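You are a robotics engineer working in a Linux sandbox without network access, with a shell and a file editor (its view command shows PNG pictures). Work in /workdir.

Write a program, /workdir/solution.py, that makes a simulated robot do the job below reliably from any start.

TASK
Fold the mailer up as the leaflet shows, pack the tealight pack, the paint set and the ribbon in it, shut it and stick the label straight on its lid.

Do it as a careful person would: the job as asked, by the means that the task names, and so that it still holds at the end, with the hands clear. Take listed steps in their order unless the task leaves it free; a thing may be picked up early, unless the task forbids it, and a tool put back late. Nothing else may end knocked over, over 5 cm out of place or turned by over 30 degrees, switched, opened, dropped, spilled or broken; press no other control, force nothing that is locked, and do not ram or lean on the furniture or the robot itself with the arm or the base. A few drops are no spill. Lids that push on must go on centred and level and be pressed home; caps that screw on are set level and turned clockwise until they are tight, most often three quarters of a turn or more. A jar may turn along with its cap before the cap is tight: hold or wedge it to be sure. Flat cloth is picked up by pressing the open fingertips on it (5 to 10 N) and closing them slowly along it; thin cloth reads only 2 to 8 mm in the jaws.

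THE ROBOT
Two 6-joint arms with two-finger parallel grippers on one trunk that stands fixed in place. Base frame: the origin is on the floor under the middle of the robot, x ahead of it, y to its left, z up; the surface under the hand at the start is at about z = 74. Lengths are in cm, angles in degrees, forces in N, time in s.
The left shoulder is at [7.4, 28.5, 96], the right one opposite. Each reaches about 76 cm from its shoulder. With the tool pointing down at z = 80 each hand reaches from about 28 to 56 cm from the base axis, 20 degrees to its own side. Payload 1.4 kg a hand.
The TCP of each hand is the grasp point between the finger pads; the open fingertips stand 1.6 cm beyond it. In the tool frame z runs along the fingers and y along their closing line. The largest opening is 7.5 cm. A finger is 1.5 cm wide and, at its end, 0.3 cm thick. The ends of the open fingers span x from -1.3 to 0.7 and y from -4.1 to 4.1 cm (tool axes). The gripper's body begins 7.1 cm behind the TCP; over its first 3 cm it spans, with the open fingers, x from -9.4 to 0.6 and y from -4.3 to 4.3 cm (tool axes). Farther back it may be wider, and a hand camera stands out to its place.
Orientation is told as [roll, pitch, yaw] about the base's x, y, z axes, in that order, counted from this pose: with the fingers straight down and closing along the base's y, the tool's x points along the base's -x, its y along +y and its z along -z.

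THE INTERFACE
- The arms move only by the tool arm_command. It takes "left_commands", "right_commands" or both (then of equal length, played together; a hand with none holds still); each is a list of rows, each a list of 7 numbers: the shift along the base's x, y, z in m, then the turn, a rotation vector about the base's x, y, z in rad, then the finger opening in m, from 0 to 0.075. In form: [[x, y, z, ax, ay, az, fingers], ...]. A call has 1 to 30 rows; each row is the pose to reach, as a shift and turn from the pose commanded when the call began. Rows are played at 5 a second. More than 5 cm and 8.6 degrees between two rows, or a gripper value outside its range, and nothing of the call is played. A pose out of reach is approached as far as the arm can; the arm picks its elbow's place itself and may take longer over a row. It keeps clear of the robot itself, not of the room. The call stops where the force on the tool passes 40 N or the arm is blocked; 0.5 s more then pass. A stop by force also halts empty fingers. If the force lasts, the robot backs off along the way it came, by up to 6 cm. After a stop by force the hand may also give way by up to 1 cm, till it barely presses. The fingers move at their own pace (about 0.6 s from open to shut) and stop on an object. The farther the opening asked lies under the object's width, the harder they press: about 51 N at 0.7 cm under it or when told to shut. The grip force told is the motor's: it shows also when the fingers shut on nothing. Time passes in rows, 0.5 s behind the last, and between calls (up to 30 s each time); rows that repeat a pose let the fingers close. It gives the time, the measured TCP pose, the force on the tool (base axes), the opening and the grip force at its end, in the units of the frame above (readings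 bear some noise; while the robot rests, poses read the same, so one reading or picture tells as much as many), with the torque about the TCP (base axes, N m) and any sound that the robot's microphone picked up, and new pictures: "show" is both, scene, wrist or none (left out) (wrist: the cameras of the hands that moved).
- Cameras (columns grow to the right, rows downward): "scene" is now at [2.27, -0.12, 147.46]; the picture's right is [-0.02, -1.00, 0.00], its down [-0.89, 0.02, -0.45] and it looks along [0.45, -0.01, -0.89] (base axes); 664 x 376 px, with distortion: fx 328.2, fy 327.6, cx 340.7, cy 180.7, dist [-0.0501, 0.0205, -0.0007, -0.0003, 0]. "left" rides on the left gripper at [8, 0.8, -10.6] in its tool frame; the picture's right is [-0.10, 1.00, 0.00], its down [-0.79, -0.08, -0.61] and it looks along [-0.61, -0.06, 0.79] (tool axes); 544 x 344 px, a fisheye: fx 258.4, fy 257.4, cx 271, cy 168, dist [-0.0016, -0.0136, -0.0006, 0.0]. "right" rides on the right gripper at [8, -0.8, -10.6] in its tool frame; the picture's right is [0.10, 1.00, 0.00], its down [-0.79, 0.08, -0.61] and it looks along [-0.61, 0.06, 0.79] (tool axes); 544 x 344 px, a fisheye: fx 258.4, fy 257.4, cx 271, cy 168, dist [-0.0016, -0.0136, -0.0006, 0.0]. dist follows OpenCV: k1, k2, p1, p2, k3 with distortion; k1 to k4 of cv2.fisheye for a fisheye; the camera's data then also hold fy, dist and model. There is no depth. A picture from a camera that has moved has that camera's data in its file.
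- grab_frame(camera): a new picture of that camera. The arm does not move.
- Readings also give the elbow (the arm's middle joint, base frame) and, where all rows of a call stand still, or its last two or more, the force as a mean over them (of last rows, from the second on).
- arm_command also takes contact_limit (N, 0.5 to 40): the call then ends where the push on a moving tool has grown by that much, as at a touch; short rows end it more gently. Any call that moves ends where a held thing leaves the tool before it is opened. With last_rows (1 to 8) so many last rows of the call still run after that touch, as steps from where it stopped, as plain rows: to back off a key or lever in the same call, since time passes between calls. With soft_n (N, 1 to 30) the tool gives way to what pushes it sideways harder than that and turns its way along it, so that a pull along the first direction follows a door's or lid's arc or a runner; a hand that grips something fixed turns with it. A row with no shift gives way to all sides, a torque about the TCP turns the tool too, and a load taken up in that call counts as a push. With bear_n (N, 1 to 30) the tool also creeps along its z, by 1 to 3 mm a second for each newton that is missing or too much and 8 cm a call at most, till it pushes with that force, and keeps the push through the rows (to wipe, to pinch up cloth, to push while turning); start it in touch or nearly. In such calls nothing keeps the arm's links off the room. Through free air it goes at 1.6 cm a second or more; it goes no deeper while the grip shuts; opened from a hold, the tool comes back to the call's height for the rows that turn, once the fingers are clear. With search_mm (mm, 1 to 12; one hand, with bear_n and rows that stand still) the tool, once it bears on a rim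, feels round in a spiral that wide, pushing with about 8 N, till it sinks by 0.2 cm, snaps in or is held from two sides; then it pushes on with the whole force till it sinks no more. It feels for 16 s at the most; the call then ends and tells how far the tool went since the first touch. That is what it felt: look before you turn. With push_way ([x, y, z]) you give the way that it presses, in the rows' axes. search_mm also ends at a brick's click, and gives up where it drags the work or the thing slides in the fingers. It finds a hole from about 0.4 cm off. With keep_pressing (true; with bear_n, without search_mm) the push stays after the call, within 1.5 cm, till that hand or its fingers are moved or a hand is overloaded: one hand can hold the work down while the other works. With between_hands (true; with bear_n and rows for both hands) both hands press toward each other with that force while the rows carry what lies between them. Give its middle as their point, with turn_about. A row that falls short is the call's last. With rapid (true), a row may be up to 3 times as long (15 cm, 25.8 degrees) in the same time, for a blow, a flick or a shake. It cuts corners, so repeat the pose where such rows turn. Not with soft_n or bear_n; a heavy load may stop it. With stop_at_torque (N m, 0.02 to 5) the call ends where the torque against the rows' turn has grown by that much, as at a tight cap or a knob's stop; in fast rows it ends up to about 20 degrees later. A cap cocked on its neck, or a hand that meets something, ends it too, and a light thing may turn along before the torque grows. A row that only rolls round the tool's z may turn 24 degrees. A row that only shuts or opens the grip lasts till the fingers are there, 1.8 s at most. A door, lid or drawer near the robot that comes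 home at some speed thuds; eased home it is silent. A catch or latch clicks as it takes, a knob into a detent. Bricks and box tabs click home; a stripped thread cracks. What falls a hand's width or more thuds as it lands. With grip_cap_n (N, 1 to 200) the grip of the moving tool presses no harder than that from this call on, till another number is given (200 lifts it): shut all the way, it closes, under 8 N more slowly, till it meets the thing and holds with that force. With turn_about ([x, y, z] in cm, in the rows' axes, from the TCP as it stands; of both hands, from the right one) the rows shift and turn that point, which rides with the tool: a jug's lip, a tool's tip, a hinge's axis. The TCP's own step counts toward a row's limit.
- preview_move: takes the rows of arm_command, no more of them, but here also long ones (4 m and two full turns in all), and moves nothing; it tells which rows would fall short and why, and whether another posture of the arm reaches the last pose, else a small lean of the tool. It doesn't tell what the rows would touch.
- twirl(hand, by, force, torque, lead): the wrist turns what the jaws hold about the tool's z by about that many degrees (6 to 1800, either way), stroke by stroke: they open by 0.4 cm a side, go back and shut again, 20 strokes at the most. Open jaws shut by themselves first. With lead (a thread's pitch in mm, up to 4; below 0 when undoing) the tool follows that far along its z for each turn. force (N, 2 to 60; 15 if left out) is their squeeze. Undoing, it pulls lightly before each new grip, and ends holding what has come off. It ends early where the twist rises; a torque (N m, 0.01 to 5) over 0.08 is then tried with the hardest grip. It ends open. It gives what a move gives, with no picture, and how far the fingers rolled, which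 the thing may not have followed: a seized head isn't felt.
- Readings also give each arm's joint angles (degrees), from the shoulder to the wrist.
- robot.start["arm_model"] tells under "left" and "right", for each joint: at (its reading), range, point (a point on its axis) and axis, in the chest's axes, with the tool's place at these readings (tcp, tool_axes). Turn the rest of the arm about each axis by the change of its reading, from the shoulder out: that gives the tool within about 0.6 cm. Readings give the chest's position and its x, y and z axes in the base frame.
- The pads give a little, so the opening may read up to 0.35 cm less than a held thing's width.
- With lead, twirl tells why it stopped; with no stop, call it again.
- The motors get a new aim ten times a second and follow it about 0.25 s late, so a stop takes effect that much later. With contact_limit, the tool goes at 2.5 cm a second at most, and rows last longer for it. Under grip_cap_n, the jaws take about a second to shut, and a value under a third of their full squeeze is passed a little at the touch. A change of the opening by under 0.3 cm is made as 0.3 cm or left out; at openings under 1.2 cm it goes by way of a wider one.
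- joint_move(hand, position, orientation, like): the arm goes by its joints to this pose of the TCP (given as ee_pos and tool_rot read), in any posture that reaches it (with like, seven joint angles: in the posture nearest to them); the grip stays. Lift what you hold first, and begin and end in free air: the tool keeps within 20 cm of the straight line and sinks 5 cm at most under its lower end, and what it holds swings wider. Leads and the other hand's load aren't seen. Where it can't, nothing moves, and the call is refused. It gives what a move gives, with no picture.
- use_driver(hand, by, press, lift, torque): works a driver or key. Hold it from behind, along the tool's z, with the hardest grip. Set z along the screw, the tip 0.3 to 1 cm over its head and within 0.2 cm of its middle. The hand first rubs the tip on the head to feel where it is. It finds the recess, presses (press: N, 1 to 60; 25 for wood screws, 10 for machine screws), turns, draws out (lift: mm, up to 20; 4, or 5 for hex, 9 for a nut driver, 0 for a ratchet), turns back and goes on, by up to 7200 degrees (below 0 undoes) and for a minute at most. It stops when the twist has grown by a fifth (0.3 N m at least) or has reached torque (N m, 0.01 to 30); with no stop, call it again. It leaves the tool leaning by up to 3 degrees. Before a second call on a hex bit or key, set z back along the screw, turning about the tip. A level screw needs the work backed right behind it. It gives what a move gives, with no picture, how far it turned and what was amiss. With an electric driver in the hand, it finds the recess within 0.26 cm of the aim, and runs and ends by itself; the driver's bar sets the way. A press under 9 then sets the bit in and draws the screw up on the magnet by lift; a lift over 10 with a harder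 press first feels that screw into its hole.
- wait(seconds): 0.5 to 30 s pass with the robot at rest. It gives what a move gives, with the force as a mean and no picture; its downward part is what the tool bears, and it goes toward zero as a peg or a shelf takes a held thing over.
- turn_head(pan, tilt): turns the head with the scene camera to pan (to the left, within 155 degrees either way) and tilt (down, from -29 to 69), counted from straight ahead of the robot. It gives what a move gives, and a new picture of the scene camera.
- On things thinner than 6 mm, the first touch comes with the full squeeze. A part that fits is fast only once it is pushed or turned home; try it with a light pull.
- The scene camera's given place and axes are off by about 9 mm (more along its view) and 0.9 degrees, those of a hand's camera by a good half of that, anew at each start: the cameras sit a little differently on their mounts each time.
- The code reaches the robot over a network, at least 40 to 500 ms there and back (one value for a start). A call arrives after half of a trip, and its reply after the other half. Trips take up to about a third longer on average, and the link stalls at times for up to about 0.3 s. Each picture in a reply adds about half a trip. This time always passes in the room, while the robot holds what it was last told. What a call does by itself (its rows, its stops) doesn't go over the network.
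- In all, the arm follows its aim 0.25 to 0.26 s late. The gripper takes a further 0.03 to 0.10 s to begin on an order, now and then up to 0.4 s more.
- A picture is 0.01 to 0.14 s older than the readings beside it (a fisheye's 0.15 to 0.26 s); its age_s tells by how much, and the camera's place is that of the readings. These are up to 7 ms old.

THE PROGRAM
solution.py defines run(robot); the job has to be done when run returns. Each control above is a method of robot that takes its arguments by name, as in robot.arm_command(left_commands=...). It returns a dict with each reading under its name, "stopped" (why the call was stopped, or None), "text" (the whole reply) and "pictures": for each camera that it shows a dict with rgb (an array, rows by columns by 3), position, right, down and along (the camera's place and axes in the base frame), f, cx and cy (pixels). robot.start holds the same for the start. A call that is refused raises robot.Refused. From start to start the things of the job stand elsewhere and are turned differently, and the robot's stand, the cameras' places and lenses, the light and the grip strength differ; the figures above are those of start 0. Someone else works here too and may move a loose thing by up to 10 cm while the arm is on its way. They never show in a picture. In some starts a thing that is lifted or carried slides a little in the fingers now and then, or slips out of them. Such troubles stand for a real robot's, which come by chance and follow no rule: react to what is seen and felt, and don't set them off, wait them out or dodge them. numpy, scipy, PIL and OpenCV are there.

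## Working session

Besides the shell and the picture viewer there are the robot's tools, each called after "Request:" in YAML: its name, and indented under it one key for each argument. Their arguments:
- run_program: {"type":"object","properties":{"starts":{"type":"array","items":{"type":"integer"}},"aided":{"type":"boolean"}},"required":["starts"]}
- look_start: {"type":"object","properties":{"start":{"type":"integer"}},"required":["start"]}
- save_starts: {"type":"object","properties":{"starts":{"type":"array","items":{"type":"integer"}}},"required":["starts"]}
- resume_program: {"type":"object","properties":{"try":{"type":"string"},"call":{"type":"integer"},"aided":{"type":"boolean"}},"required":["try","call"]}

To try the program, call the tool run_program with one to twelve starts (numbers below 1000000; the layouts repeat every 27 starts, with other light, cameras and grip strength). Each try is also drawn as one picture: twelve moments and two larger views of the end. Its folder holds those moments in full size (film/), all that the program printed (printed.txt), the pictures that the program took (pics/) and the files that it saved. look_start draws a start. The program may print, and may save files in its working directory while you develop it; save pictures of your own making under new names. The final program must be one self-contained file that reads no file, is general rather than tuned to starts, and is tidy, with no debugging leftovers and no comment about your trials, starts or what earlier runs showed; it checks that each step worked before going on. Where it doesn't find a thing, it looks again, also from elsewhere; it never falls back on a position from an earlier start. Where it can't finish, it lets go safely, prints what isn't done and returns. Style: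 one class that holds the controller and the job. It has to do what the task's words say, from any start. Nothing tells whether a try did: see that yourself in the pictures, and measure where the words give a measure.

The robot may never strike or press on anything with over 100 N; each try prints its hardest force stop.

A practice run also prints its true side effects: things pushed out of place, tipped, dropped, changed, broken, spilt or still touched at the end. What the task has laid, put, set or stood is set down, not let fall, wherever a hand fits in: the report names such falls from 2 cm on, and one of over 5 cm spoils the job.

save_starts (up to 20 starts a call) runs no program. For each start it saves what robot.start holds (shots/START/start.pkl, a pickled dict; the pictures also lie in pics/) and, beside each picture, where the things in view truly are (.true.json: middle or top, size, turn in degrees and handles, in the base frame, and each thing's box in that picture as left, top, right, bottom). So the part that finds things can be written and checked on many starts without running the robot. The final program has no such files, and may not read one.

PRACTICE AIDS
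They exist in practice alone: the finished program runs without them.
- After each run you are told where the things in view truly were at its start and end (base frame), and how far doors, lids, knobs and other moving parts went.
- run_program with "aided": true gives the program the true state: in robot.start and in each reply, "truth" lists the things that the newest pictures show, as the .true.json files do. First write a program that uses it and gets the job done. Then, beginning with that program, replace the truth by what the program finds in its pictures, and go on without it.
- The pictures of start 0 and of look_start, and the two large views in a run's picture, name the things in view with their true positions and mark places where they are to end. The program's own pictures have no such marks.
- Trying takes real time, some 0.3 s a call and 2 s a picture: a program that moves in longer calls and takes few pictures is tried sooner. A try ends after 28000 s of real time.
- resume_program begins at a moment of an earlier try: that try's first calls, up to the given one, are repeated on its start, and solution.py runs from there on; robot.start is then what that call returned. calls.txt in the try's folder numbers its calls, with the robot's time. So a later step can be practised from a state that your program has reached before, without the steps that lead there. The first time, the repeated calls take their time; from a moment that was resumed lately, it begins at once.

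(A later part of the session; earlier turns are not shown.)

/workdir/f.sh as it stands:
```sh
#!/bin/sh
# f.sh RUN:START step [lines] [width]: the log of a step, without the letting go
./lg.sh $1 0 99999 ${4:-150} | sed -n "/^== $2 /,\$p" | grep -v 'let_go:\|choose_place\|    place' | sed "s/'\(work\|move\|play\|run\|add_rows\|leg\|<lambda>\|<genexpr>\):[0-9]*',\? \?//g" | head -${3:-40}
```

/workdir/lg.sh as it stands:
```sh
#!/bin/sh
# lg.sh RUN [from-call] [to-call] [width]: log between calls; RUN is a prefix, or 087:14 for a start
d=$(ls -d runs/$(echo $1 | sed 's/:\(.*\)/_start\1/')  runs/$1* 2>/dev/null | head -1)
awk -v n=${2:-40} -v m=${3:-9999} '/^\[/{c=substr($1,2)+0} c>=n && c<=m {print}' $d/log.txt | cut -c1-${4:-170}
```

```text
truly, at the end (base frame, cm): label middle [38.1, -1.0, 80.4], turned -91.0 degrees; label feeder middle [59.5, 41.0, 77.7], turned -90.0 degrees; mailer right wall top middle [38.0, -10.6, 80.5], turned to 89.4 degrees (shut 90.0, open 0.0); project board middle [56.6, -30.4, 74.4], turned -62.0 degrees; mailer right outer wall middle [38.0, -11.0, 77.3], turned to 89.6 degrees (shut 90.0, open 0.0); mailer right inner wall middle [38.0, -10.3, 77.4], turned to 90.0 degrees (shut 90.0, open 0.0); mailer left wall top middle [38.0, 8.4, 80.4], turned to 90.7 degrees (shut 90.0, open 0.0); mailer left outer wall middle [38.0, 8.7, 77.3], turned to 89.6 degrees (shut 90.0, open 0.0); mailer left inner wall middle [38.0, 8.0, 77.3], turned to 88.7 degrees (shut 90.0, open 0.0)
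truly, parts that move: mailer left front ear turns from 90 (shut) to 0 (open) degrees: -0 at the start, -0.9 to 170.5 on the way, 89.5 at the end; mailer front wall turns from 90 (shut) to 0 (open) degrees: 0 at the start, 0 to 114.5 on the way, 89.2 at the end; mailer left outer wall turns from 90 (shut) to 0 (open) degrees: -0 at the start, -0 to 90.4 on the way, 89.6 at the end; mailer left wall top turns from 90 (shut) to 0 (open) degrees: 0 at the start, 0 to 97.9 on the way, 90.7 at the end; mailer left inner wall turns from 90 (shut) to 0 (open) degrees: 0 at the start, 0 to 104 on the way, 88.7 at the end; mailer right front ear turns from 90 (shut) to 0 (open) degrees: -0 at the start, -0 to 169.8 on the way, 89.5 at the end; mailer left back ear turns from 90 (shut) to 0 (open) degrees: 0 at the start, -40 to 170.8 on the way, 89.5 at the end; mailer back wall turns from 90 (shut) to 0 (open) degrees: -0 at the start, -0.2 to 162.1 on the way, 91.2 at the end
Trying to fold the left wing in: it doesn't stay bent.
Trying to fold the left wing in: it doesn't stay bent.

start 153: the program ran to its end; ended at 646 s after 620 calls; force stops 0; side effects: none; picture: runs/126_start153/film.png
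truly, at the start (base frame, cm): mailer middle [32.9, 9.2, 74.1], turned -99.0 degrees; tealight pack middle [52.2, -23.0, 75.9], turned 163.0 degrees; mailer inside top [33.3, 9.1, 74.3], turned -99.0 degrees; paint set middle [49.1, -31.4, 75.9], turned 156.0 degrees; ribbon middle [46.1, -39.9, 75.8], turned 160.0 degrees; label middle [44.5, 46.0, 81.5], turned -90.0 degrees; mailer front wall middle [24.3, 10.6, 74.1], turned to -0.0 degrees (shut 90.0, open 0.0); mailer back wall middle [41.6, 7.7, 74.1], turned to -0.0 degrees (shut 90.0, open 0.0); mailer left outer wall middle [35.1, 22.0, 74.1], turned to -0.0 degrees (shut 90.0, open 0.0); mailer left front ear middle [26.4, 22.5, 74.1], turned to -0.0 degrees (shut 90.0, open 0.0); mailer right outer wall middle [30.8, -3.6, 74.1], turned to -0.0 degrees (shut 90.0, open 0.0); mailer right front ear middle [22.4, -1.2, 74.1], turned to -0.0 degrees (shut 90.0, open 0.0); mailer left back ear middle [43.5, 19.6, 74.1], turned to 0.0 degrees (shut 90.0, open 0.0); mailer left wall top middle [35.6, 25.5, 74.1], turned to 0.0 degrees (shut 90.0, open 0.0); mailer right back ear middle [39.5, -4.1, 74.1], turned to 0.0 degrees (shut 90.0, open 0.0); mailer right wall top middle [30.2, -7.1, 74.1], turned to 0.0 degrees (shut 90.0, open 0.0)
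truly, at the end (base frame, cm): mailer middle [39.4, -0.8, 74.1], turned -90.0 degrees; tealight pack middle [52.2, -23.0, 75.9], turned 163.0 degrees; mailer inside top [39.8, -0.8, 74.3], turned -90.0 degrees; paint set middle [49.1, -31.4, 75.9], turned 156.0 degrees; ribbon middle [46.1, -39.9, 75.8], turned 160.0 degrees; label middle [44.5, 46.0, 81.5], turned -90.0 degrees; label feeder middle [49.5, 46.0, 77.7], turned -90.0 degrees; project board middle [49.1, -31.4, 74.4], turned 160.0 degrees; mailer right lid wing middle [46.7, -11.8, 85.8], turned to -2.4 degrees (shut 90.0, open 0.0); mailer right wall top middle [39.5, -10.3, 80.5], turned to 88.5 degrees (shut 90.0, open 0.0); mailer left lid wing middle [46.5, 10.3, 85.8], turned to 1.3 degrees (shut 90.0, open 0.0); yellow t-shirt middle [61.7, -47.9, 77.4], its own corners (two of the hem, then the upper outer ends) [[71.4, -44.7, 74.3], [62.1, -44.4, 74.1], [54.8, -40.7, 74.4], [65.1, -57.4, 74.1]], the middle of its top edge [52.2, -52.0, 75.1], 23% lying open; mailer right front ear middle [36.3, -10.3, 77.2], turned to 89.5 degrees (shut 90.0, open 0.0); mailer right outer wall middle [39.5, -10.7, 77.3], turned to 89.6 degrees (shut 90.0, open 0.0); mailer left wall top middle [39.4, 8.7, 80.5], turned to 90.0 degrees (shut 90.0, open 0.0); mailer right inner wall middle [39.5, -9.9, 77.4], turned to 90.8 degrees (shut 90.0, open 0.0)
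truly, parts that move: mailer front wall turns from 90 (shut) to 0 (open) degrees: -0 at the start, -0 to 119.2 on the way, 89.2 at the end; mailer back wall turns from 90 (shut) to 0 (open) degrees: -0 at the start, -0.2 to 161.8 on the way, 89.4 at the end; mailer left outer wall turns from 90 (shut) to 0 (open) degrees: -0 at the start, -0 to 90.4 on the way, 89.6 at the end; mailer left front ear turns from 90 (shut) to 0 (open) degrees: -0 at the start, -0.6 to 170 on the way, 89.5 at the end; mailer right outer wall turns from 90 (shut) to 0 (open) degrees: -0 at the start, -0 to 90.4 on the way, 89.6 at the end; mailer right front ear turns from 90 (shut) to 0 (open) degrees: -0 at the start, -0 to 169.8 on the way, 89.5 at the end; mailer left back ear turns from 90 (shut) to 0 (open) degrees: 0 at the start, -38.6 to 171.7 on the way, 89.5 at the end; mailer left wall top turns from 90 (shut) to 0 (open) degrees: 0 at the start, 0 to 97.8 on the way, 90 at the end
Trying to pack the three things: the tealight pack was not found.
Trying to pack the three things: the tealight pack was not found.
Trying to pack the three things: the tealight pack was not found.

start 155: the program ran to its end; ended at 878 s after 809 calls; force stops 0; side effects: none; picture: runs/126_start155/film.png
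truly, at the start (base frame, cm): mailer middle [42.3, -8.4, 74.1], turned -112.0 degrees; tealight pack middle [59.2, -42.9, 75.9], turned 106.0 degrees; mailer inside top [42.7, -8.6, 74.3], turned -112.0 degrees; paint set middle [50.4, -45.0, 75.9], turned 99.0 degrees; ribbon middle [41.7, -47.1, 75.8], turned 103.0 degrees; label middle [49.5, 31.0, 81.5], turned -90.0 degrees; mailer front wall middle [34.2, -5.1, 74.1], turned to 0.0 degrees (shut 90.0, open 0.0); mailer left front ear middle [38.9, 6.0, 74.1], turned to -0.0 degrees (shut 90.0, open 0.0); mailer right front ear middle [29.7, -16.2, 74.1], turned to -0.0 degrees (shut 90.0, open 0.0); mailer left outer wall middle [47.3, 3.6, 74.1], turned to -0.0 degrees (shut 90.0, open 0.0); mailer left wall top middle [48.6, 6.8, 74.1], turned to 0.0 degrees (shut 90.0, open 0.0); mailer right outer wall middle [37.3, -20.4, 74.1], turned to -0.0 degrees (shut 90.0, open 0.0); mailer left inner wall middle [49.9, 10.0, 74.1], turned to 0.0 degrees (shut 90.0, open 0.0); mailer right wall top middle [36.0, -23.7, 74.1], turned to 0.0 degrees (shut 90.0, open 0.0); mailer back wall middle [50.5, -11.8, 74.1], turned to -0.0 degrees (shut 90.0, open 0.0); mailer left back ear middle [54.9, -0.7, 74.1], turned to 0.0 degrees (shut 90.0, open 0.0)
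truly, at the end (base frame, cm): mailer middle [38.9, -4.2, 74.1], turned -84.0 degrees; tealight pack middle [38.9, 1.1, 75.3], turned -174.0 degrees; mailer inside top [39.3, -4.1, 74.3], turned -84.0 degrees; paint set middle [39.4, -10.1, 75.3], turned -175.0 degrees; ribbon middle [38.6, -4.9, 75.2], turned 136.0 degrees; label middle [49.5, 31.0, 81.5], turned -90.0 degrees; project board middle [50.4, -45.0, 74.4], turned 103.0 degrees; mailer right lid wing middle [45.7, -14.6, 86.0], turned to -2.3 degrees (shut 90.0, open 0.0); label feeder middle [54.5, 31.0, 77.7], turned -90.0 degrees; mailer right wall top middle [39.8, -13.7, 80.4], turned to 90.8 degrees (shut 90.0, open 0.0); mailer right front ear middle [36.7, -14.0, 77.2], turned to 89.5 degrees (shut 90.0, open 0.0); mailer right outer wall middle [39.9, -14.0, 77.3], turned to 89.6 degrees (shut 90.0, open 0.0); mailer right inner wall middle [39.8, -13.3, 77.3], turned to 88.6 degrees (shut 90.0, open 0.0); mailer right back ear middle [43.0, -13.3, 77.2], turned to 89.5 degrees (shut 90.0, open 0.0); mailer left lid wing middle [42.7, 7.1, 86.0], turned to 18.6 degrees (shut 90.0, open 0.0); mailer tuck flap middle [44.6, -3.6, 94.2], turned to -0.9 degrees (shut 90.0, open 0.0)
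truly, parts that move: mailer front wall turns from 90 (shut) to 0 (open) degrees: 0 at the start, 0 to 116.5 on the way, 90.2 at the end; mailer left front ear turns from 90 (shut) to 0 (open) degrees: -0 at the start, -0.5 to 170.8 on the way, 89.5 at the end; mailer right front ear turns from 90 (shut) to 0 (open) degrees: -0 at the start, -0 to 171 on the way, 89.5 at the end; mailer left outer wall turns from 90 (shut) to 0 (open) degrees: -0 at the start, -0 to 90.4 on the way, 89.6 at the end; mailer left wall top turns from 90 (shut) to 0 (open) degrees: 0 at the start, 0 to 98.8 on the way, 89.7 at the end; mailer right outer wall turns from 90 (shut) to 0 (open) degrees: -0 at the start, -0 to 90.4 on the way, 89.6 at the end; mailer left inner wall turns from 90 (shut) to 0 (open) degrees: 0 at the start, 0 to 111.5 on the way, 89.7 at the end; mailer right wall top turns from 90 (shut) to 0 (open) degrees: 0 at the start, 0 to 97.9 on the way, 90.8 at the end
Trying to fold the left wing in: it doesn't stay bent.
Trying to fold the left wing in: it doesn't stay bent.
Trying to fold the left wing in: it doesn't stay bent.

start 156: the program ran to its end; ended at 1096 s after 1112 calls; force stops 0; side effects: none; picture: runs/126_start156/film.png
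truly, at the start (base frame, cm): mailer middle [42.9, 12.0, 74.1], turned -108.0 degrees; tealight pack middle [48.7, -39.5, 75.9], turned -9.0 degrees; mailer inside top [43.3, 11.9, 74.3], turned -108.0 degrees; paint set middle [50.5, -30.6, 75.9], turned -16.0 degrees; ribbon middle [52.3, -21.8, 75.8], turned -12.0 degrees; label middle [49.5, 46.0, 81.5], turned -90.0 degrees; mailer left front ear middle [38.4, 26.1, 74.1], turned to -0.0 degrees (shut 90.0, open 0.0); label feeder middle [54.5, 46.0, 77.7], turned -90.0 degrees; mailer left inner wall middle [49.1, 30.9, 74.1], turned to 0.0 degrees (shut 90.0, open 0.0); mailer left wall top middle [48.0, 27.7, 74.1], turned to 0.0 degrees (shut 90.0, open 0.0); mailer left outer wall middle [46.9, 24.3, 74.1], turned to -0.0 degrees (shut 90.0, open 0.0); mailer front wall middle [34.6, 14.7, 74.1], turned to 0.0 degrees (shut 90.0, open 0.0); project board middle [50.5, -30.6, 74.4], turned -12.0 degrees; mailer left back ear middle [54.9, 20.7, 74.1], turned to 0.0 degrees (shut 90.0, open 0.0)
truly, at the end (base frame, cm): label middle [39.2, -5.0, 80.4], turned -88.0 degrees; label feeder middle [54.5, 46.0, 77.7], turned -90.0 degrees; project board middle [50.5, -30.6, 74.4], turned -12.0 degrees; mailer right wall top middle [39.5, -14.5, 80.5], turned to 88.3 degrees (shut 90.0, open 0.0); mailer right outer wall middle [39.5, -14.8, 77.3], turned to 89.6 degrees (shut 90.0, open 0.0); mailer right inner wall middle [39.5, -14.1, 77.4], turned to 91.1 degrees (shut 90.0, open 0.0); mailer left wall top middle [38.8, 4.6, 80.4], turned to 91.2 degrees (shut 90.0, open 0.0); mailer left outer wall middle [38.8, 4.9, 77.3], turned to 89.6 degrees (shut 90.0, open 0.0); mailer left inner wall middle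 [38.8, 4.2, 77.3], turned to 88.1 degrees (shut 90.0, open 0.0); mailer lid middle [39.2, -4.9, 80.2], turned to 91.3 degrees (shut 90.0, open 0.0); mailer front wall middle [33.5, -5.1, 77.3], turned to 89.3 degrees (shut 90.0, open 0.0); yellow t-shirt middle [66.7, -47.9, 77.4], its own corners (two of the hem, then the upper outer ends) [[76.4, -44.7, 74.3], [67.1, -44.4, 74.1], [59.8, -40.7, 74.4], [70.1, -57.5, 74.1]], the middle of its top edge [57.2, -52.0, 75.1], 23% lying open
truly, parts that move: mailer left front ear turns from 90 (shut) to 0 (open) degrees: -0 at the start, -0.5 to 169.7 on the way, 89.5 at the end; mailer left inner wall turns from 90 (shut) to 0 (open) degrees: 0 at the start, 0 to 111.3 on the way, 88.1 at the end; mailer left wall top turns from 90 (shut) to 0 (open) degrees: 0 at the start, 0 to 98.1 on the way, 91.2 at the end; mailer left outer wall turns from 90 (shut) to 0 (open) degrees: -0 at the start, -0 to 90.3 on the way, 89.6 at the end; mailer front wall turns from 90 (shut) to 0 (open) degrees: 0 at the start, 0 to 116.2 on the way, 89.3 at the end; mailer left back ear turns from 90 (shut) to 0 (open) degrees: 0 at the start, -24.9 to 171.8 on the way, 89.5 at the end; mailer right inner wall turns from 90 (shut) to 0 (open) degrees: 0 at the start, 0 to 109 on the way, 91.1 at the end; mailer back wall turns from 90 (shut) to 0 (open) degrees: -0 at the start, -0.3 to 154.3 on the way, 91.1 at the end
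Trying to fold the left wing in: it doesn't stay bent.
Trying to fold the left wing in: it doesn't stay bent.
Trying to shut the lid: a move was cut short: stopped in row 4 (left hand): the arm was blocked (hand on something outside); the commanded pose is now the measured one.

start 158: the program ran to its end; ended at 1029 s after 893 calls; force stops 0; side effects: none; picture: runs/126_start158/film.png
truly, at the start (base frame, cm): mailer middle [38.7, 3.9, 74.1], turned -107.0 degrees; tealight pack middle [48.5, -42.9, 75.9], turned 15.0 degrees; mailer inside top [39.1, 3.8, 74.3], turned -107.0 degrees; paint set middle [46.6, -34.1, 75.9], turned 8.0 degrees; ribbon middle [44.7, -25.3, 75.8], turned 12.0 degrees; label middle [49.2, 42.8, 81.5], turned -87.0 degrees; mailer front wall middle [30.3, 6.5, 74.1], turned to -0.0 degrees (shut 90.0, open 0.0); mailer right inner wall middle [32.9, -15.1, 74.1], turned to 0.0 degrees (shut 90.0, open 0.0); mailer right wall top middle [33.9, -11.9, 74.1], turned to 0.0 degrees (shut 90.0, open 0.0); mailer left front ear middle [33.9, 17.9, 74.1], turned to -0.0 degrees (shut 90.0, open 0.0); mailer right outer wall middle [34.9, -8.5, 74.1], turned to -0.0 degrees (shut 90.0, open 0.0); mailer left outer wall middle [42.5, 16.3, 74.1], turned to -0.0 degrees (shut 90.0, open 0.0); mailer right back ear middle [43.5, -10.1, 74.1], turned to 0.0 degrees (shut 90.0, open 0.0); mailer right front ear middle [27.0, -5.0, 74.1], turned to -0.0 degrees (shut 90.0, open 0.0); mailer left wall top middle [43.5, 19.7, 74.1], turned to 0.0 degrees (shut 90.0, open 0.0); mailer back wall middle [47.2, 1.3, 74.1], turned to -0.0 degrees (shut 90.0, open 0.0)
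truly, at the end (base frame, cm): label middle [37.9, -1.8, 80.4], turned -92.0 degrees; project board middle [46.6, -34.1, 74.4], turned 12.0 degrees; label feeder middle [54.2, 43.0, 77.7], turned -87.0 degrees; mailer right wall top middle [37.6, -11.6, 80.5], turned to 89.5 degrees (shut 90.0, open 0.0); mailer right outer wall middle [37.6, -12.0, 77.3], turned to 89.6 degrees (shut 90.0, open 0.0); mailer right inner wall middle [37.6, -11.2, 77.4], turned to 89.8 degrees (shut 90.0, open 0.0); mailer right lid wing middle [37.8, -10.8, 77.9], turned to 91.1 degrees (shut 90.0, open 0.0); mailer left wall top middle [38.5, 7.4, 80.4], turned to 90.8 degrees (shut 90.0, open 0.0); mailer left outer wall middle [38.5, 7.7, 77.3], turned to 89.6 degrees (shut 90.0, open 0.0); mailer left inner wall middle [38.5, 7.0, 77.3], turned to 88.6 degrees (shut 90.0, open 0.0); yellow t-shirt middle [66.7, -52.9, 77.4], its own corners (two of the hem, then the upper outer ends) [[76.4, -49.7, 74.3], [67.1, -49.4, 74.1], [59.8, -45.7, 74.4], [70.1, -62.5, 74.1]], the middle of its top edge [57.2, -57.0, 75.1], 23% lying open; mailer lid middle [38.1, -2.1, 80.2], turned to 91.2 degrees (shut 90.0, open 0.0)
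truly, parts that move: mailer front wall turns from 90 (shut) to 0 (open) degrees: -0 at the start, -0 to 116 on the way, 89.2 at the end; mailer right inner wall turns from 90 (shut) to 0 (open) degrees: 0 at the start, 0 to 111.1 on the way, 89.8 at the end; mailer right wall top turns from 90 (shut) to 0 (open) degrees: 0 at the start, 0 to 97.8 on the way, 89.5 at the end; mailer left front ear turns from 90 (shut) to 0 (open) degrees: -0 at the start, -0.4 to 169.5 on the way, 89.5 at the end; mailer right outer wall turns from 90 (shut) to 0 (open) degrees: -0 at the start, -1.1 to 90.3 on the way, 89.6 at the end; mailer left outer wall turns from 90 (shut) to 0 (open) degrees: -0 at the start, -0 to 90 on the way, 89.6 at the end; mailer right back ear turns from 90 (shut) to 0 (open) degrees: 0 at the start, -76.6 to 157.1 on the way, 89.5 at the end; mailer right front ear turns from 90 (shut) to 0 (open) degrees: -0 at the start, -0 to 169.2 on the way, 89.5 at the end
Trying to fold the left wing in: it doesn't stay bent.

start 160: the program ran to its end; ended at 1391 s after 904 calls; force stops 0; side effects: none; picture: runs/126_start160/film.png
truly, at the start (base frame, cm): mailer middle [32.3, 7.5, 74.1], turned -101.0 degrees; tealight pack middle [51.6, -28.2, 75.9], turned 91.0 degrees; mailer inside top [32.7, 7.4, 74.3], turned -101.0 degrees; paint set middle [42.6, -27.9, 75.9], turned 84.0 degrees; ribbon middle [33.6, -27.6, 75.8], turned 88.0 degrees; label middle [39.5, 41.0, 81.5], turned -90.0 degrees; mailer right inner wall middle [28.5, -12.1, 74.1], turned to 0.0 degrees (shut 90.0, open 0.0); mailer right wall top middle [29.2, -8.7, 74.1], turned to 0.0 degrees (shut 90.0, open 0.0); project board middle [42.6,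 -27.9, 74.4], turned 88.0 degrees; mailer right back ear middle [38.5, -5.9, 74.1], turned to 0.0 degrees (shut 90.0, open 0.0); mailer right outer wall middle [29.8, -5.3, 74.1], turned to -0.0 degrees (shut 90.0, open 0.0); mailer front wall middle [23.6, 9.1, 74.1], turned to 0.0 degrees (shut 90.0, open 0.0); mailer right lid wing middle [47.4, -6.6, 74.1], turned to 0.0 degrees (shut 90.0, open 0.0); mailer left front ear middle [26.0, 20.9, 74.1], turned to -0.0 degrees (shut 90.0, open 0.0); mailer right front ear middle [21.5, -2.7, 74.1], turned to -0.0 degrees (shut 90.0, open 0.0); mailer left outer wall middle [34.7, 20.2, 74.1], turned to -0.0 degrees (shut 90.0, open 0.0)
truly, at the end (base frame, cm): mailer middle [39.3, -1.8, 74.1], turned -90.0 degrees; label middle [39.3, -1.7, 80.4], turned -91.0 degrees; label feeder middle [44.5, 41.0, 77.7], turned -90.0 degrees; project board middle [42.6, -27.9, 74.4], turned 88.0 degrees; yellow t-shirt middle [56.7, -52.9, 77.4], its own corners (two of the hem, then the upper outer ends) [[66.4, -49.7, 74.3], [57.1, -49.4, 74.1], [49.8, -45.7, 74.4], [60.1, -62.5, 74.1]], the middle of its top edge [47.2, -57.0, 75.1], 23% lying open; mailer right wall top middle [39.3, -11.3, 80.5], turned to 87.9 degrees (shut 90.0, open 0.0); mailer right outer wall middle [39.3, -11.7, 77.3], turned to 89.6 degrees (shut 90.0, open 0.0); mailer right inner wall middle [39.3, -11.0, 77.4], turned to 91.5 degrees (shut 90.0, open 0.0); mailer left wall top middle [39.2, 7.7, 80.5], turned to 89.8 degrees (shut 90.0, open 0.0); mailer left outer wall middle [39.2, 8.0, 77.3], turned to 89.6 degrees (shut 90.0, open 0.0); mailer left inner wall middle [39.3, 7.3, 77.4], turned to 89.5 degrees (shut 90.0, open 0.0); mailer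 lid middle [39.3, -1.8, 80.2], turned to 91.2 degrees (shut 90.0, open 0.0); mailer front wall middle [33.6, -1.8, 77.3], turned to 89.2 degrees (shut 90.0, open 0.0)
truly, parts that move: mailer right inner wall turns from 90 (shut) to 0 (open) degrees: 0 at the start, 0 to 111.3 on the way, 91.5 at the end; mailer right wall top turns from 90 (shut) to 0 (open) degrees: 0 at the start, 0 to 90.6 on the way, 87.9 at the end; mailer right back ear turns from 90 (shut) to 0 (open) degrees: 0 at the start, -77 to 164 on the way, 89.5 at the end; mailer right outer wall turns from 90 (shut) to 0 (open) degrees: -0 at the start, -0 to 90.4 on the way, 89.6 at the end; mailer front wall turns from 90 (shut) to 0 (open) degrees: 0 at the start, 0 to 118.6 on the way, 89.2 at the end; mailer right lid wing turns from 90 (shut) to 0 (open) degrees: 0 at the start, -16.2 to 172 on the way, 93.6 at the end; mailer left front ear turns from 90 (shut) to 0 (open) degrees: -0 at the start, -0.4 to 169.1 on the way, 89.5 at the end; mailer right front ear turns from 90 (shut) to 0 (open) degrees: -0 at the start, -0 to 170.1 on the way, 89.5 at the end

start 148: the program ran to its end; ended at 1122 s after 825 calls; force stops 0; side effects: none; picture: runs/126_start148/film.png
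truly, at the start (base frame, cm): mailer middle [46.1, -4.3, 74.1], turned -62.0 degrees; tealight pack middle [59.0, -33.1, 75.9], turned -121.0 degrees; mailer inside top [46.4, -4.1, 74.3], turned -62.0 degrees; paint set middle [66.4, -38.2, 75.9], turned -128.0 degrees; ribbon middle [73.8, -43.3, 75.8], turned -125.0 degrees; label middle [54.5, 36.0, 81.5], turned -90.0 degrees; mailer left front ear middle [32.8, 2.2, 74.1], turned to -0.0 degrees (shut 90.0, open 0.0); mailer left wall top middle [38.3, 10.2, 74.1], turned to 0.0 degrees (shut 90.0, open 0.0); mailer left outer wall middle [39.9, 7.2, 74.1], turned to -0.0 degrees (shut 90.0, open 0.0); mailer right front ear middle [44.1, -19.0, 74.1], turned to -0.0 degrees (shut 90.0, open 0.0); mailer left inner wall middle [36.6, 13.3, 74.1], turned to 0.0 degrees (shut 90.0, open 0.0); mailer front wall middle [38.3, -8.4, 74.1], turned to 0.0 degrees (shut 90.0, open 0.0); mailer right outer wall middle [52.2, -15.7, 74.1], turned to -0.0 degrees (shut 90.0, open 0.0); mailer right wall top middle [53.9, -18.8, 74.1], turned to 0.0 degrees (shut 90.0, open 0.0); mailer left back ear middle [48.0, 10.4, 74.1], turned to 0.0 degrees (shut 90.0, open 0.0); mailer right inner wall middle [55.5, -21.8, 74.1], turned to 0.0 degrees (shut 90.0, open 0.0)
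truly, at the end (base frame, cm): label middle [38.7, -0.7, 80.4], turned -91.0 degrees; label feeder middle [59.5, 36.0, 77.7], turned -90.0 degrees; mailer right wall top middle [38.6, -10.3, 80.5], turned to 89.9 degrees (shut 90.0, open 0.0); mailer right outer wall middle [38.6, -10.6, 77.3], turned to 89.6 degrees (shut 90.0, open 0.0); mailer left wall top middle [38.9, 8.7, 80.4], turned to 90.4 degrees (shut 90.0, open 0.0); mailer right inner wall middle [38.6, -9.9, 77.4], turned to 89.4 degrees (shut 90.0, open 0.0); mailer left outer wall middle [38.9, 9.1, 77.3], turned to 89.6 degrees (shut 90.0, open 0.0); mailer left inner wall middle [38.9, 8.4, 77.3], turned to 88.9 degrees (shut 90.0, open 0.0); project board middle [66.4, -38.2, 74.4], turned -124.0 degrees
truly, parts that move: mailer left front ear turns from 90 (shut) to 0 (open) degrees: -0 at the start, -0.9 to 172 on the way, 89.5 at the end; mailer left wall top turns from 90 (shut) to 0 (open) degrees: 0 at the start, 0 to 97.9 on the way, 90.4 at the end; mailer left outer wall turns from 90 (shut) to 0 (open) degrees: -0 at the start, -0 to 90.4 on the way, 89.6 at the end; mailer right front ear turns from 90 (shut) to 0 (open) degrees: -0 at the start, -0 to 170.4 on the way, 89.5 at the end; mailer left inner wall turns from 90 (shut) to 0 (open) degrees: 0 at the start, 0 to 110.6 on the way, 88.9 at the end; mailer front wall turns from 90 (shut) to 0 (open) degrees: 0 at the start, 0 to 117.2 on the way, 89.2 at the end; mailer right outer wall turns from 90 (shut) to 0 (open) degrees: -0 at the start, -0 to 90.4 on the way, 89.6 at the end; mailer right wall top turns from 90 (shut) to 0 (open) degrees: 0 at the start, 0 to 97.8 on the way, 89.9 at the end

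start 157: the program ran to its end; ended at 1006 s after 813 calls; force stops 0; side effects: none; picture: runs/126_start157/film.png
truly, at the start (base frame, cm): mailer middle [35.7, -5.8, 74.1], turned -96.0 degrees; tealight pack middle [65.2, -32.5, 75.9], turned 87.0 degrees; mailer inside top [36.1, -5.8, 74.3], turned -96.0 degrees; paint set middle [56.2, -31.5, 75.9], turned 80.0 degrees; ribbon middle [47.3, -30.5, 75.8], turned 84.0 degrees; label middle [44.5, 36.0, 81.5], turned -90.0 degrees; mailer left front ear middle [28.2, 7.0, 74.1], turned to -0.0 degrees (shut 90.0, open 0.0); mailer front wall middle [27.0, -4.9, 74.1], turned to 0.0 degrees (shut 90.0, open 0.0); mailer left outer wall middle [37.0, 7.2, 74.1], turned to -0.0 degrees (shut 90.0, open 0.0); mailer left wall top middle [37.3, 10.7, 74.1], turned to 0.0 degrees (shut 90.0, open 0.0); mailer left inner wall middle [37.6, 14.1, 74.1], turned to 0.0 degrees (shut 90.0, open 0.0); mailer left back ear middle [45.5, 5.3, 74.1], turned to 0.0 degrees (shut 90.0, open 0.0); mailer right front ear middle [25.9, -16.9, 74.1], turned to -0.0 degrees (shut 90.0, open 0.0); mailer back wall middle [44.5, -6.6, 74.1], turned to -0.0 degrees (shut 90.0, open 0.0); mailer right outer wall middle [34.5, -18.7, 74.1], turned to -0.0 degrees (shut 90.0, open 0.0); mailer right wall top middle [34.1, -22.2, 74.1], turned to 0.0 degrees (shut 90.0, open 0.0)
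truly, at the end (base frame, cm): mailer middle [38.9, -1.0, 74.1], turned -90.0 degrees; label middle [39.0, -0.8, 80.4], turned -90.0 degrees; label feeder middle [49.5, 36.0, 77.7], turned -90.0 degrees; project board middle [56.2, -31.5, 74.4], turned 84.0 degrees; mailer right wall top middle [39.0, -10.6, 80.5], turned to 89.9 degrees (shut 90.0, open 0.0); mailer right outer wall middle [39.0, -10.9, 77.3], turned to 89.6 degrees (shut 90.0, open 0.0); mailer left wall top middle [38.9, 8.5, 80.5], turned to 90.2 degrees (shut 90.0, open 0.0); mailer right inner wall middle [39.0, -10.2, 77.4], turned to 89.4 degrees (shut 90.0, open 0.0); mailer left outer wall middle [38.9, 8.8, 77.3], turned to 89.6 degrees (shut 90.0, open 0.0); yellow t-shirt middle [61.7, -57.9, 77.4], its own corners (two of the hem, then the upper outer ends) [[71.4, -54.7, 74.3], [62.1, -54.4, 74.1], [54.8, -50.7, 74.4], [65.1, -67.5, 74.1]], the middle of its top edge [52.2, -62.0, 75.1], 23% lying open; mailer left inner wall middle [38.9, 8.1, 77.3], turned to 89.1 degrees (shut 90.0, open 0.0)
truly, parts that move: mailer left front ear turns from 90 (shut) to 0 (open) degrees: -0 at the start, -0.5 to 170.5 on the way, 89.5 at the end; mailer front wall turns from 90 (shut) to 0 (open) degrees: 0 at the start, 0 to 117.8 on the way, 89.2 at the end; mailer left outer wall turns from 90 (shut) to 0 (open) degrees: -0 at the start, -0 to 90.4 on the way, 89.6 at the end; mailer left wall top turns from 90 (shut) to 0 (open) degrees: 0 at the start, 0 to 98.6 on the way, 90.2 at the end; mailer left inner wall turns from 90 (shut) to 0 (open) degrees: 0 at the start, 0 to 110.7 on the way, 89.1 at the end; mailer left back ear turns from 90 (shut) to 0 (open) degrees: 0 at the start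, -42.7 to 171.9 on the way, 89.5 at the end; mailer right front ear turns from 90 (shut) to 0 (open) degrees: -0 at the start, -0 to 170.9 on the way, 89.5 at the end; mailer back wall turns from 90 (shut) to 0 (open) degrees: -0 at the start, -0.2 to 162.3 on the way, 91.2 at the end

start 143: the program ran to its end; ended at 855 s after 841 calls; force stops 0; side effects: none; picture: runs/126_start143/film.png
truly, at the start (base frame, cm): mailer middle [32.1, -5.1, 74.1], turned -88.0 degrees; tealight pack middle [39.2, -41.3, 75.9], turned -61.0 degrees; mailer inside top [32.5, -5.1, 74.3], turned -88.0 degrees; paint set middle [47.3, -37.4, 75.9], turned -68.0 degrees; ribbon middle [55.4, -33.5, 75.8], turned -64.0 degrees; label middle [39.5, 36.0, 81.5], turned -90.0 degrees; mailer left front ear middle [23.0, 6.6, 74.1], turned to -0.0 degrees (shut 90.0, open 0.0); mailer left outer wall middle [31.7, 7.9, 74.1], turned to -0.0 degrees (shut 90.0, open 0.0); mailer left wall top middle [31.5, 11.4, 74.1], turned to 0.0 degrees (shut 90.0, open 0.0); mailer front wall middle [23.4, -5.4, 74.1], turned to 0.0 degrees (shut 90.0, open 0.0); mailer left inner wall middle [31.4, 14.8, 74.1], turned to 0.0 degrees (shut 90.0, open 0.0); mailer left back ear middle [40.4, 7.2, 74.1], turned to 0.0 degrees (shut 90.0, open 0.0); mailer back wall middle [40.9, -4.8, 74.1], turned to -0.0 degrees (shut 90.0, open 0.0); mailer right front ear middle [23.9, -17.4, 74.1], turned to -0.0 degrees (shut 90.0, open 0.0); mailer left lid wing middle [49.2, 6.6, 74.1], turned to 0.0 degrees (shut 90.0, open 0.0); mailer right outer wall middle [32.6, -18.1, 74.1], turned to -0.0 degrees (shut 90.0, open 0.0)
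truly, at the end (base frame, cm): mailer middle [38.3, -5.3, 74.1], turned -94.0 degrees; label middle [37.6, -4.8, 80.4], turned -93.0 degrees; label feeder middle [44.3, 36.2, 77.7], turned -92.0 degrees; project board middle [47.3, -37.4, 74.4], turned -64.0 degrees; mailer right wall top middle [37.7, -14.8, 80.5], turned to 89.5 degrees (shut 90.0, open 0.0); mailer right outer wall middle [37.7, -15.2, 77.3], turned to 89.6 degrees (shut 90.0, open 0.0); mailer right inner wall middle [37.8, -14.4, 77.4], turned to 89.9 degrees (shut 90.0, open 0.0); mailer right lid wing middle [37.9, -14.0, 77.9], turned to 89.8 degrees (shut 90.0, open 0.0); yellow t-shirt middle [56.7, -57.9, 77.4], its own corners (two of the hem, then the upper outer ends) [[66.4, -54.7, 74.3], [57.1, -54.4, 74.1], [49.8, -50.7, 74.4], [60.1, -67.5, 74.1]], the middle of its top edge [47.2, -62.0, 75.1], 23% lying open; mailer lid middle [38.4, -5.3, 80.2], turned to 91.3 degrees (shut 90.0, open 0.0); mailer left wall top middle [38.9, 4.2, 80.4], turned to 90.8 degrees (shut 90.0, open 0.0); mailer front wall middle [32.6, -5.0, 77.3], turned to 89.3 degrees (shut 90.0, open 0.0); mailer left outer wall middle [38.9, 4.5, 77.3], turned to 89.6 degrees (shut 90.0, open 0.0); mailer left inner wall middle [38.9, 3.8, 77.3], turned to 88.5 degrees (shut 90.0, open 0.0)
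truly, parts that move: mailer left front ear turns from 90 (shut) to 0 (open) degrees: -0 at the start, -0.5 to 172 on the way, 89.5 at the end; mailer left outer wall turns from 90 (shut) to 0 (open) degrees: -0 at the start, -0 to 90.3 on the way, 89.6 at the end; mailer left wall top turns from 90 (shut) to 0 (open) degrees: 0 at the start, 0 to 98.1 on the way, 90.8 at the end; mailer front wall turns from 90 (shut) to 0 (open) degrees: 0 at the start, 0 to 116.6 on the way, 89.3 at the end; mailer left inner wall turns from 90 (shut) to 0 (open) degrees: 0 at the start, 0 to 111.5 on the way, 88.5 at the end; mailer left back ear turns from 90 (shut) to 0 (open) degrees: 0 at the start, -40.6 to 171.8 on the way, 89.5 at the end; mailer back wall turns from 90 (shut) to 0 (open) degrees: -0 at the start, -0.7 to 162.1 on the way, 91.2 at the end; mailer right front ear turns from 90 (shut) to 0 (open) degrees: -0 at the start, -0 to 170.2 on the way, 89.5 at the end
```

```bash
cd /workdir; ./f.sh 126:155 lw 24 165 | grep -v "fit 2\|stand_by"; echo; ./f.sh 126:152 lw 24 165 | grep -v "fit 2"; echo;  ./f.sh 126:150 lw 22 165 | grep -v "fit 2"
```

```text
== lw call 539 t=612 cpu=18 [38.86 -4.96 -1.04] ri=88 rt=91 ro=90 rbe=90 rfe=90 B=91 F=89 lfe=90 lt=90 lo=90 li=90 lbe=90 L=-15
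[545] fold_wing:1503   | d[-0.1,-0.2,-0] L[-3.4,28.0,17.0]F[1,0,0]g0.0/36 R[-2.5,-28.2,17.0]F[1,-1,1]g0.0/38
[547] fold_wing:1504   | d[-0.1,-0.2,-0] R[-7.3,-2.0,9.5]F[0,0,0]g5.0/0
[550] fold_wing:1505  B=90 | d[-0.2,-0.2,-0] R[-5.6,-1.8,3.6]F[-1,0,0]g0.2/50
[552] fold_wing:1508   | d[-0.2,-0.2,-0] R[-5.7,-2.0,3.4]F[-1,1,9]g0.2/50
[555] fold_wing:1511  lw=2 | d[-0.1,-0.3,-0] L[11.2,11.2,11.2]F[-1,0,1]g2.0/0
[557] fold_wing:1513  F=91 lw=20 | d[-0.1,-0.3,0] L[5.6,12.2,11.7]F[2,-1,0]g3.0/0
[559] fold_wing:1513  lw=33 | d[-0.1,-0.3,0] tilt2 L[5.4,12.0,11.8]F[3,2,0]g4.9/0
[561] fold_wing:1513  lw=62 | d[-0.2,-0.3,0] L[5.9,10.5,12.8]F[0,2,0]g6.5/0
[563] fold_wing:1513  lw=34 L=4 | d[-0.1,-0.4,-0] tilt2 L[7.7,9.1,13.8]F[0,4,0]g6.2/0
[565] fold_wing:1513  lw=46 | d[0.1,-0.9,-2] L[8.2,7.9,13.6]F[-2,6,1]g4.8/0
[567] fold_wing:1514  lw=32 L=6 | d[0.2,-1.0,-3] L[6.2,6.7,12.3]F[0,2,1]g0.0/38
[569] fold_wing:1516  lw=30 | d[-0.2,-0.7,-0] L[6.4,15.1,12.0]F[0,0,0]g6.0/0
[571] fold_wing:1517  L=0 | d[-0.2,-0.7,-0] R[-7.2,-2.0,9.5]F[0,0,-1]g5.0/0
[573] fold_wing:1518   | d[-0.2,-0.7,-0] L[-3.5,28.0,16.9]F[0,0,-1]g0.0/36 R[-2.5,-28.1,17.1]F[0,0,-2]g0.0/39
    is_bent left_wing False
[581] fold_wing:1503   | d[-0.0,-0.2,-1] L[-3.1,27.9,17.0]F[2,0,0]g0.0/38 R[-2.7,-28.1,17.0]F[0,-1,0]g0.0/38
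[583] fold_wing:1504   | d[-0.0,-0.2,-1] R[-7.4,-2.1,9.3]F[0,0,1]g5.0/0
[586] fold_wing:1505   | d[-0.1,-0.3,-0] R[-5.6,-1.8,3.5]F[0,0,1]g0.2/50

== lw call 523 t=520 cpu=17 [39.57 -1.11  0.28] ri=90 rfe=90 li=88 rt=90 ro=90 lt=91 lfe=90 lo=90 lbe=90 B=89 L=-14 F=89 rbe=90 rw=-3
[529] fold_wing:1503   | d[-0.1,0.1,-0] L[-2.8,28.2,17.2]F[0,0,0]g0.0/46 R[-3.1,-28.2,17.2]F[2,0,0]g0.0/41
[531] fold_wing:1504   | d[-0.1,0.1,-0] R[-7.5,-2.2,9.2]F[0,-1,1]g5.0/0
[534] fold_wing:1505  F=90 | d[-0.4,0.0,-1] R[-5.8,-2.0,3.6]F[-1,0,2]g0.2/60
[536] fold_wing:1508   | d[-0.3,0.0,-0] R[-5.8,-2.2,3.4]F[0,0,12]g0.2/60
[539] fold_wing:1511  lw=2 | d[0.0,0.1,-0] L[11.6,11.5,11.3]F[1,0,1]g2.0/0
[541] fold_wing:1513  lw=21 | d[-0.1,0.1,-0] L[6.0,12.2,11.8]F[3,0,-1]g3.0/0
[543] fold_wing:1513  lw=31 B=91 | d[-0.1,0.1,-0] L[5.9,12.1,12.1]F[2,2,-1]g5.0/0
[545] fold_wing:1513  lw=62 | d[-0.2,0.1,1] L[6.0,10.9,12.4]F[0,3,-1]g6.5/0
[547] fold_wing:1513  lw=80 L=1 | d[-0.1,0.1,1] L[7.2,9.5,13.3]F[0,5,-1]g6.2/0
[549] fold_wing:1513  lw=48 | d[0.2,-0.4,-2] L[8.3,8.5,13.3]F[-1,6,0]g4.8/0
[551] fold_wing:1514  lw=52 L=-1 | d[0.3,-0.5,-2] L[6.7,7.6,12.8]F[-1,4,3]g0.0/40
[553] fold_wing:1516  lw=39 | d[0.1,-0.3,-1] L[6.1,15.1,11.9]F[1,0,-1]g6.1/0
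[555] fold_wing:1517   | d[0.1,-0.3,-1] R[-7.2,-2.0,9.6]F[1,1,-2]g5.0/0
[557] fold_wing:1518   | d[0.1,-0.3,-1] L[-3.5,28.0,16.7]F[0,1,0]g0.0/46 R[-3.1,-28.1,17.1]F[0,0,-1]g0.0/46
    is_bent left_wing False
[565] fold_wing:1503   | d[0.0,0.1,-0] L[-3.3,28.1,17.1]F[1,1,0]g0.0/45 R[-2.6,-28.3,17.1]F[0,0,0]g0.0/41
[567] fold_wing:1504   | d[0.0,0.1,-0] R[-7.3,-2.1,9.3]F[0,1,0]g5.0/0
[570] fold_wing:1505   | d[-0.0,0.1,-0] R[-5.5,-2.0,3.6]F[-1,-1,2]g0.2/60
[572] fold_wing:1508   | d[-0.0,0.1,-0] R[-5.5,-2.2,3.5]F[-1,0,11]g0.2/60

== lw call 493 t=631 cpu=17 [39.42 -1.21 -0.24] rfe=90 li=89 ri=89 lt=90 rt=90 ro=90 lo=90 lbe=90 B=91 lfe=90 L=-14 F=89 rbe=90 rw=-3
[499] fold_wing:1503   | d[-0.0,0.0,-0] L[-3.1,28.2,17.0]F[0,0,0]g0.0/42 R[-2.9,-28.2,17.4]F[1,0,0]g0.0/43
[501] fold_wing:1504   | d[-0.0,0.0,-0] R[-7.5,-1.9,9.1]F[0,0,0]g5.0/0
[504] fold_wing:1505  B=90 | d[0.2,-0.0,-0] R[-5.3,-2.0,3.5]F[-1,0,0]g0.2/56
[506] fold_wing:1508   | d[0.2,-0.0,-0] R[-5.4,-2.1,3.3]F[1,2,12]g0.2/56
[509] fold_wing:1511  lw=2 | d[-0.0,-0.1,-0] L[11.2,11.4,11.4]F[0,0,0]g2.0/0
[511] fold_wing:1513  lw=24 F=91 | d[-0.0,-0.1,-0] L[5.6,12.2,11.7]F[2,0,0]g3.0/0
[513] fold_wing:1513  lw=35 | d[-0.0,-0.1,0] tilt2 L[5.6,12.1,11.9]F[4,2,-1]g5.0/0
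[515] fold_wing:1513  lw=65 | d[-0.1,0.0,0] L[6.0,10.8,12.6]F[0,2,-1]g6.5/0
[517] fold_wing:1513  lw=103 L=-6 | d[-0.0,-0.1,-0] L[6.4,8.6,13.3]F[-1,2,1]g6.2/0
[519] fold_wing:1513  lw=129 L=-11 T=-1 | d[-0.0,-0.1,-0] L[6.7,6.8,13.3]F[-1,1,1]g4.8/0
[521] fold_wing:1514  lw=172 L=5 T=1 | d[0.1,-0.2,-1] L[5.3,6.5,12.7]F[-2,4,4]g0.5/56
[523] fold_wing:1516  lw=94 | d[0.1,-0.2,-1] L[6.1,15.1,11.9]F[0,0,0]g6.0/0
[525] fold_wing:1517  L=-2 | d[0.1,-0.2,-1] R[-7.1,-1.9,9.8]F[0,0,-1]g5.0/0
[527] fold_wing:1518   | d[0.1,-0.2,-1] L[-3.0,27.8,17.0]F[0,0,-1]g0.0/43 R[-2.7,-28.1,17.3]F[1,0,-1]g0.0/40
    is_bent left_wing True
== tuck call 529 t=671 cpu=18 [39.78 -1.36 -0.53] rfe=90 li=89 ri=89 lt=90 rt=90 ro=90 lo=90 lbe=90 lw=94 B=90 lfe=90 F=90 rbe=90 rw=-3
[535] fold_tuck:1563   | d[-0.1,0.1,-0] L[-3.5,28.2,17.0]F[1,1,0]g0.0/40 R[-2.7,-28.2,17.3]F[1,0,1]g0.0/42
[537] fold_tuck:1566   | d[-0.1,0.1,-0] R[6.0,-18.4,11.0]F[0,0,0]g7.0/0
```

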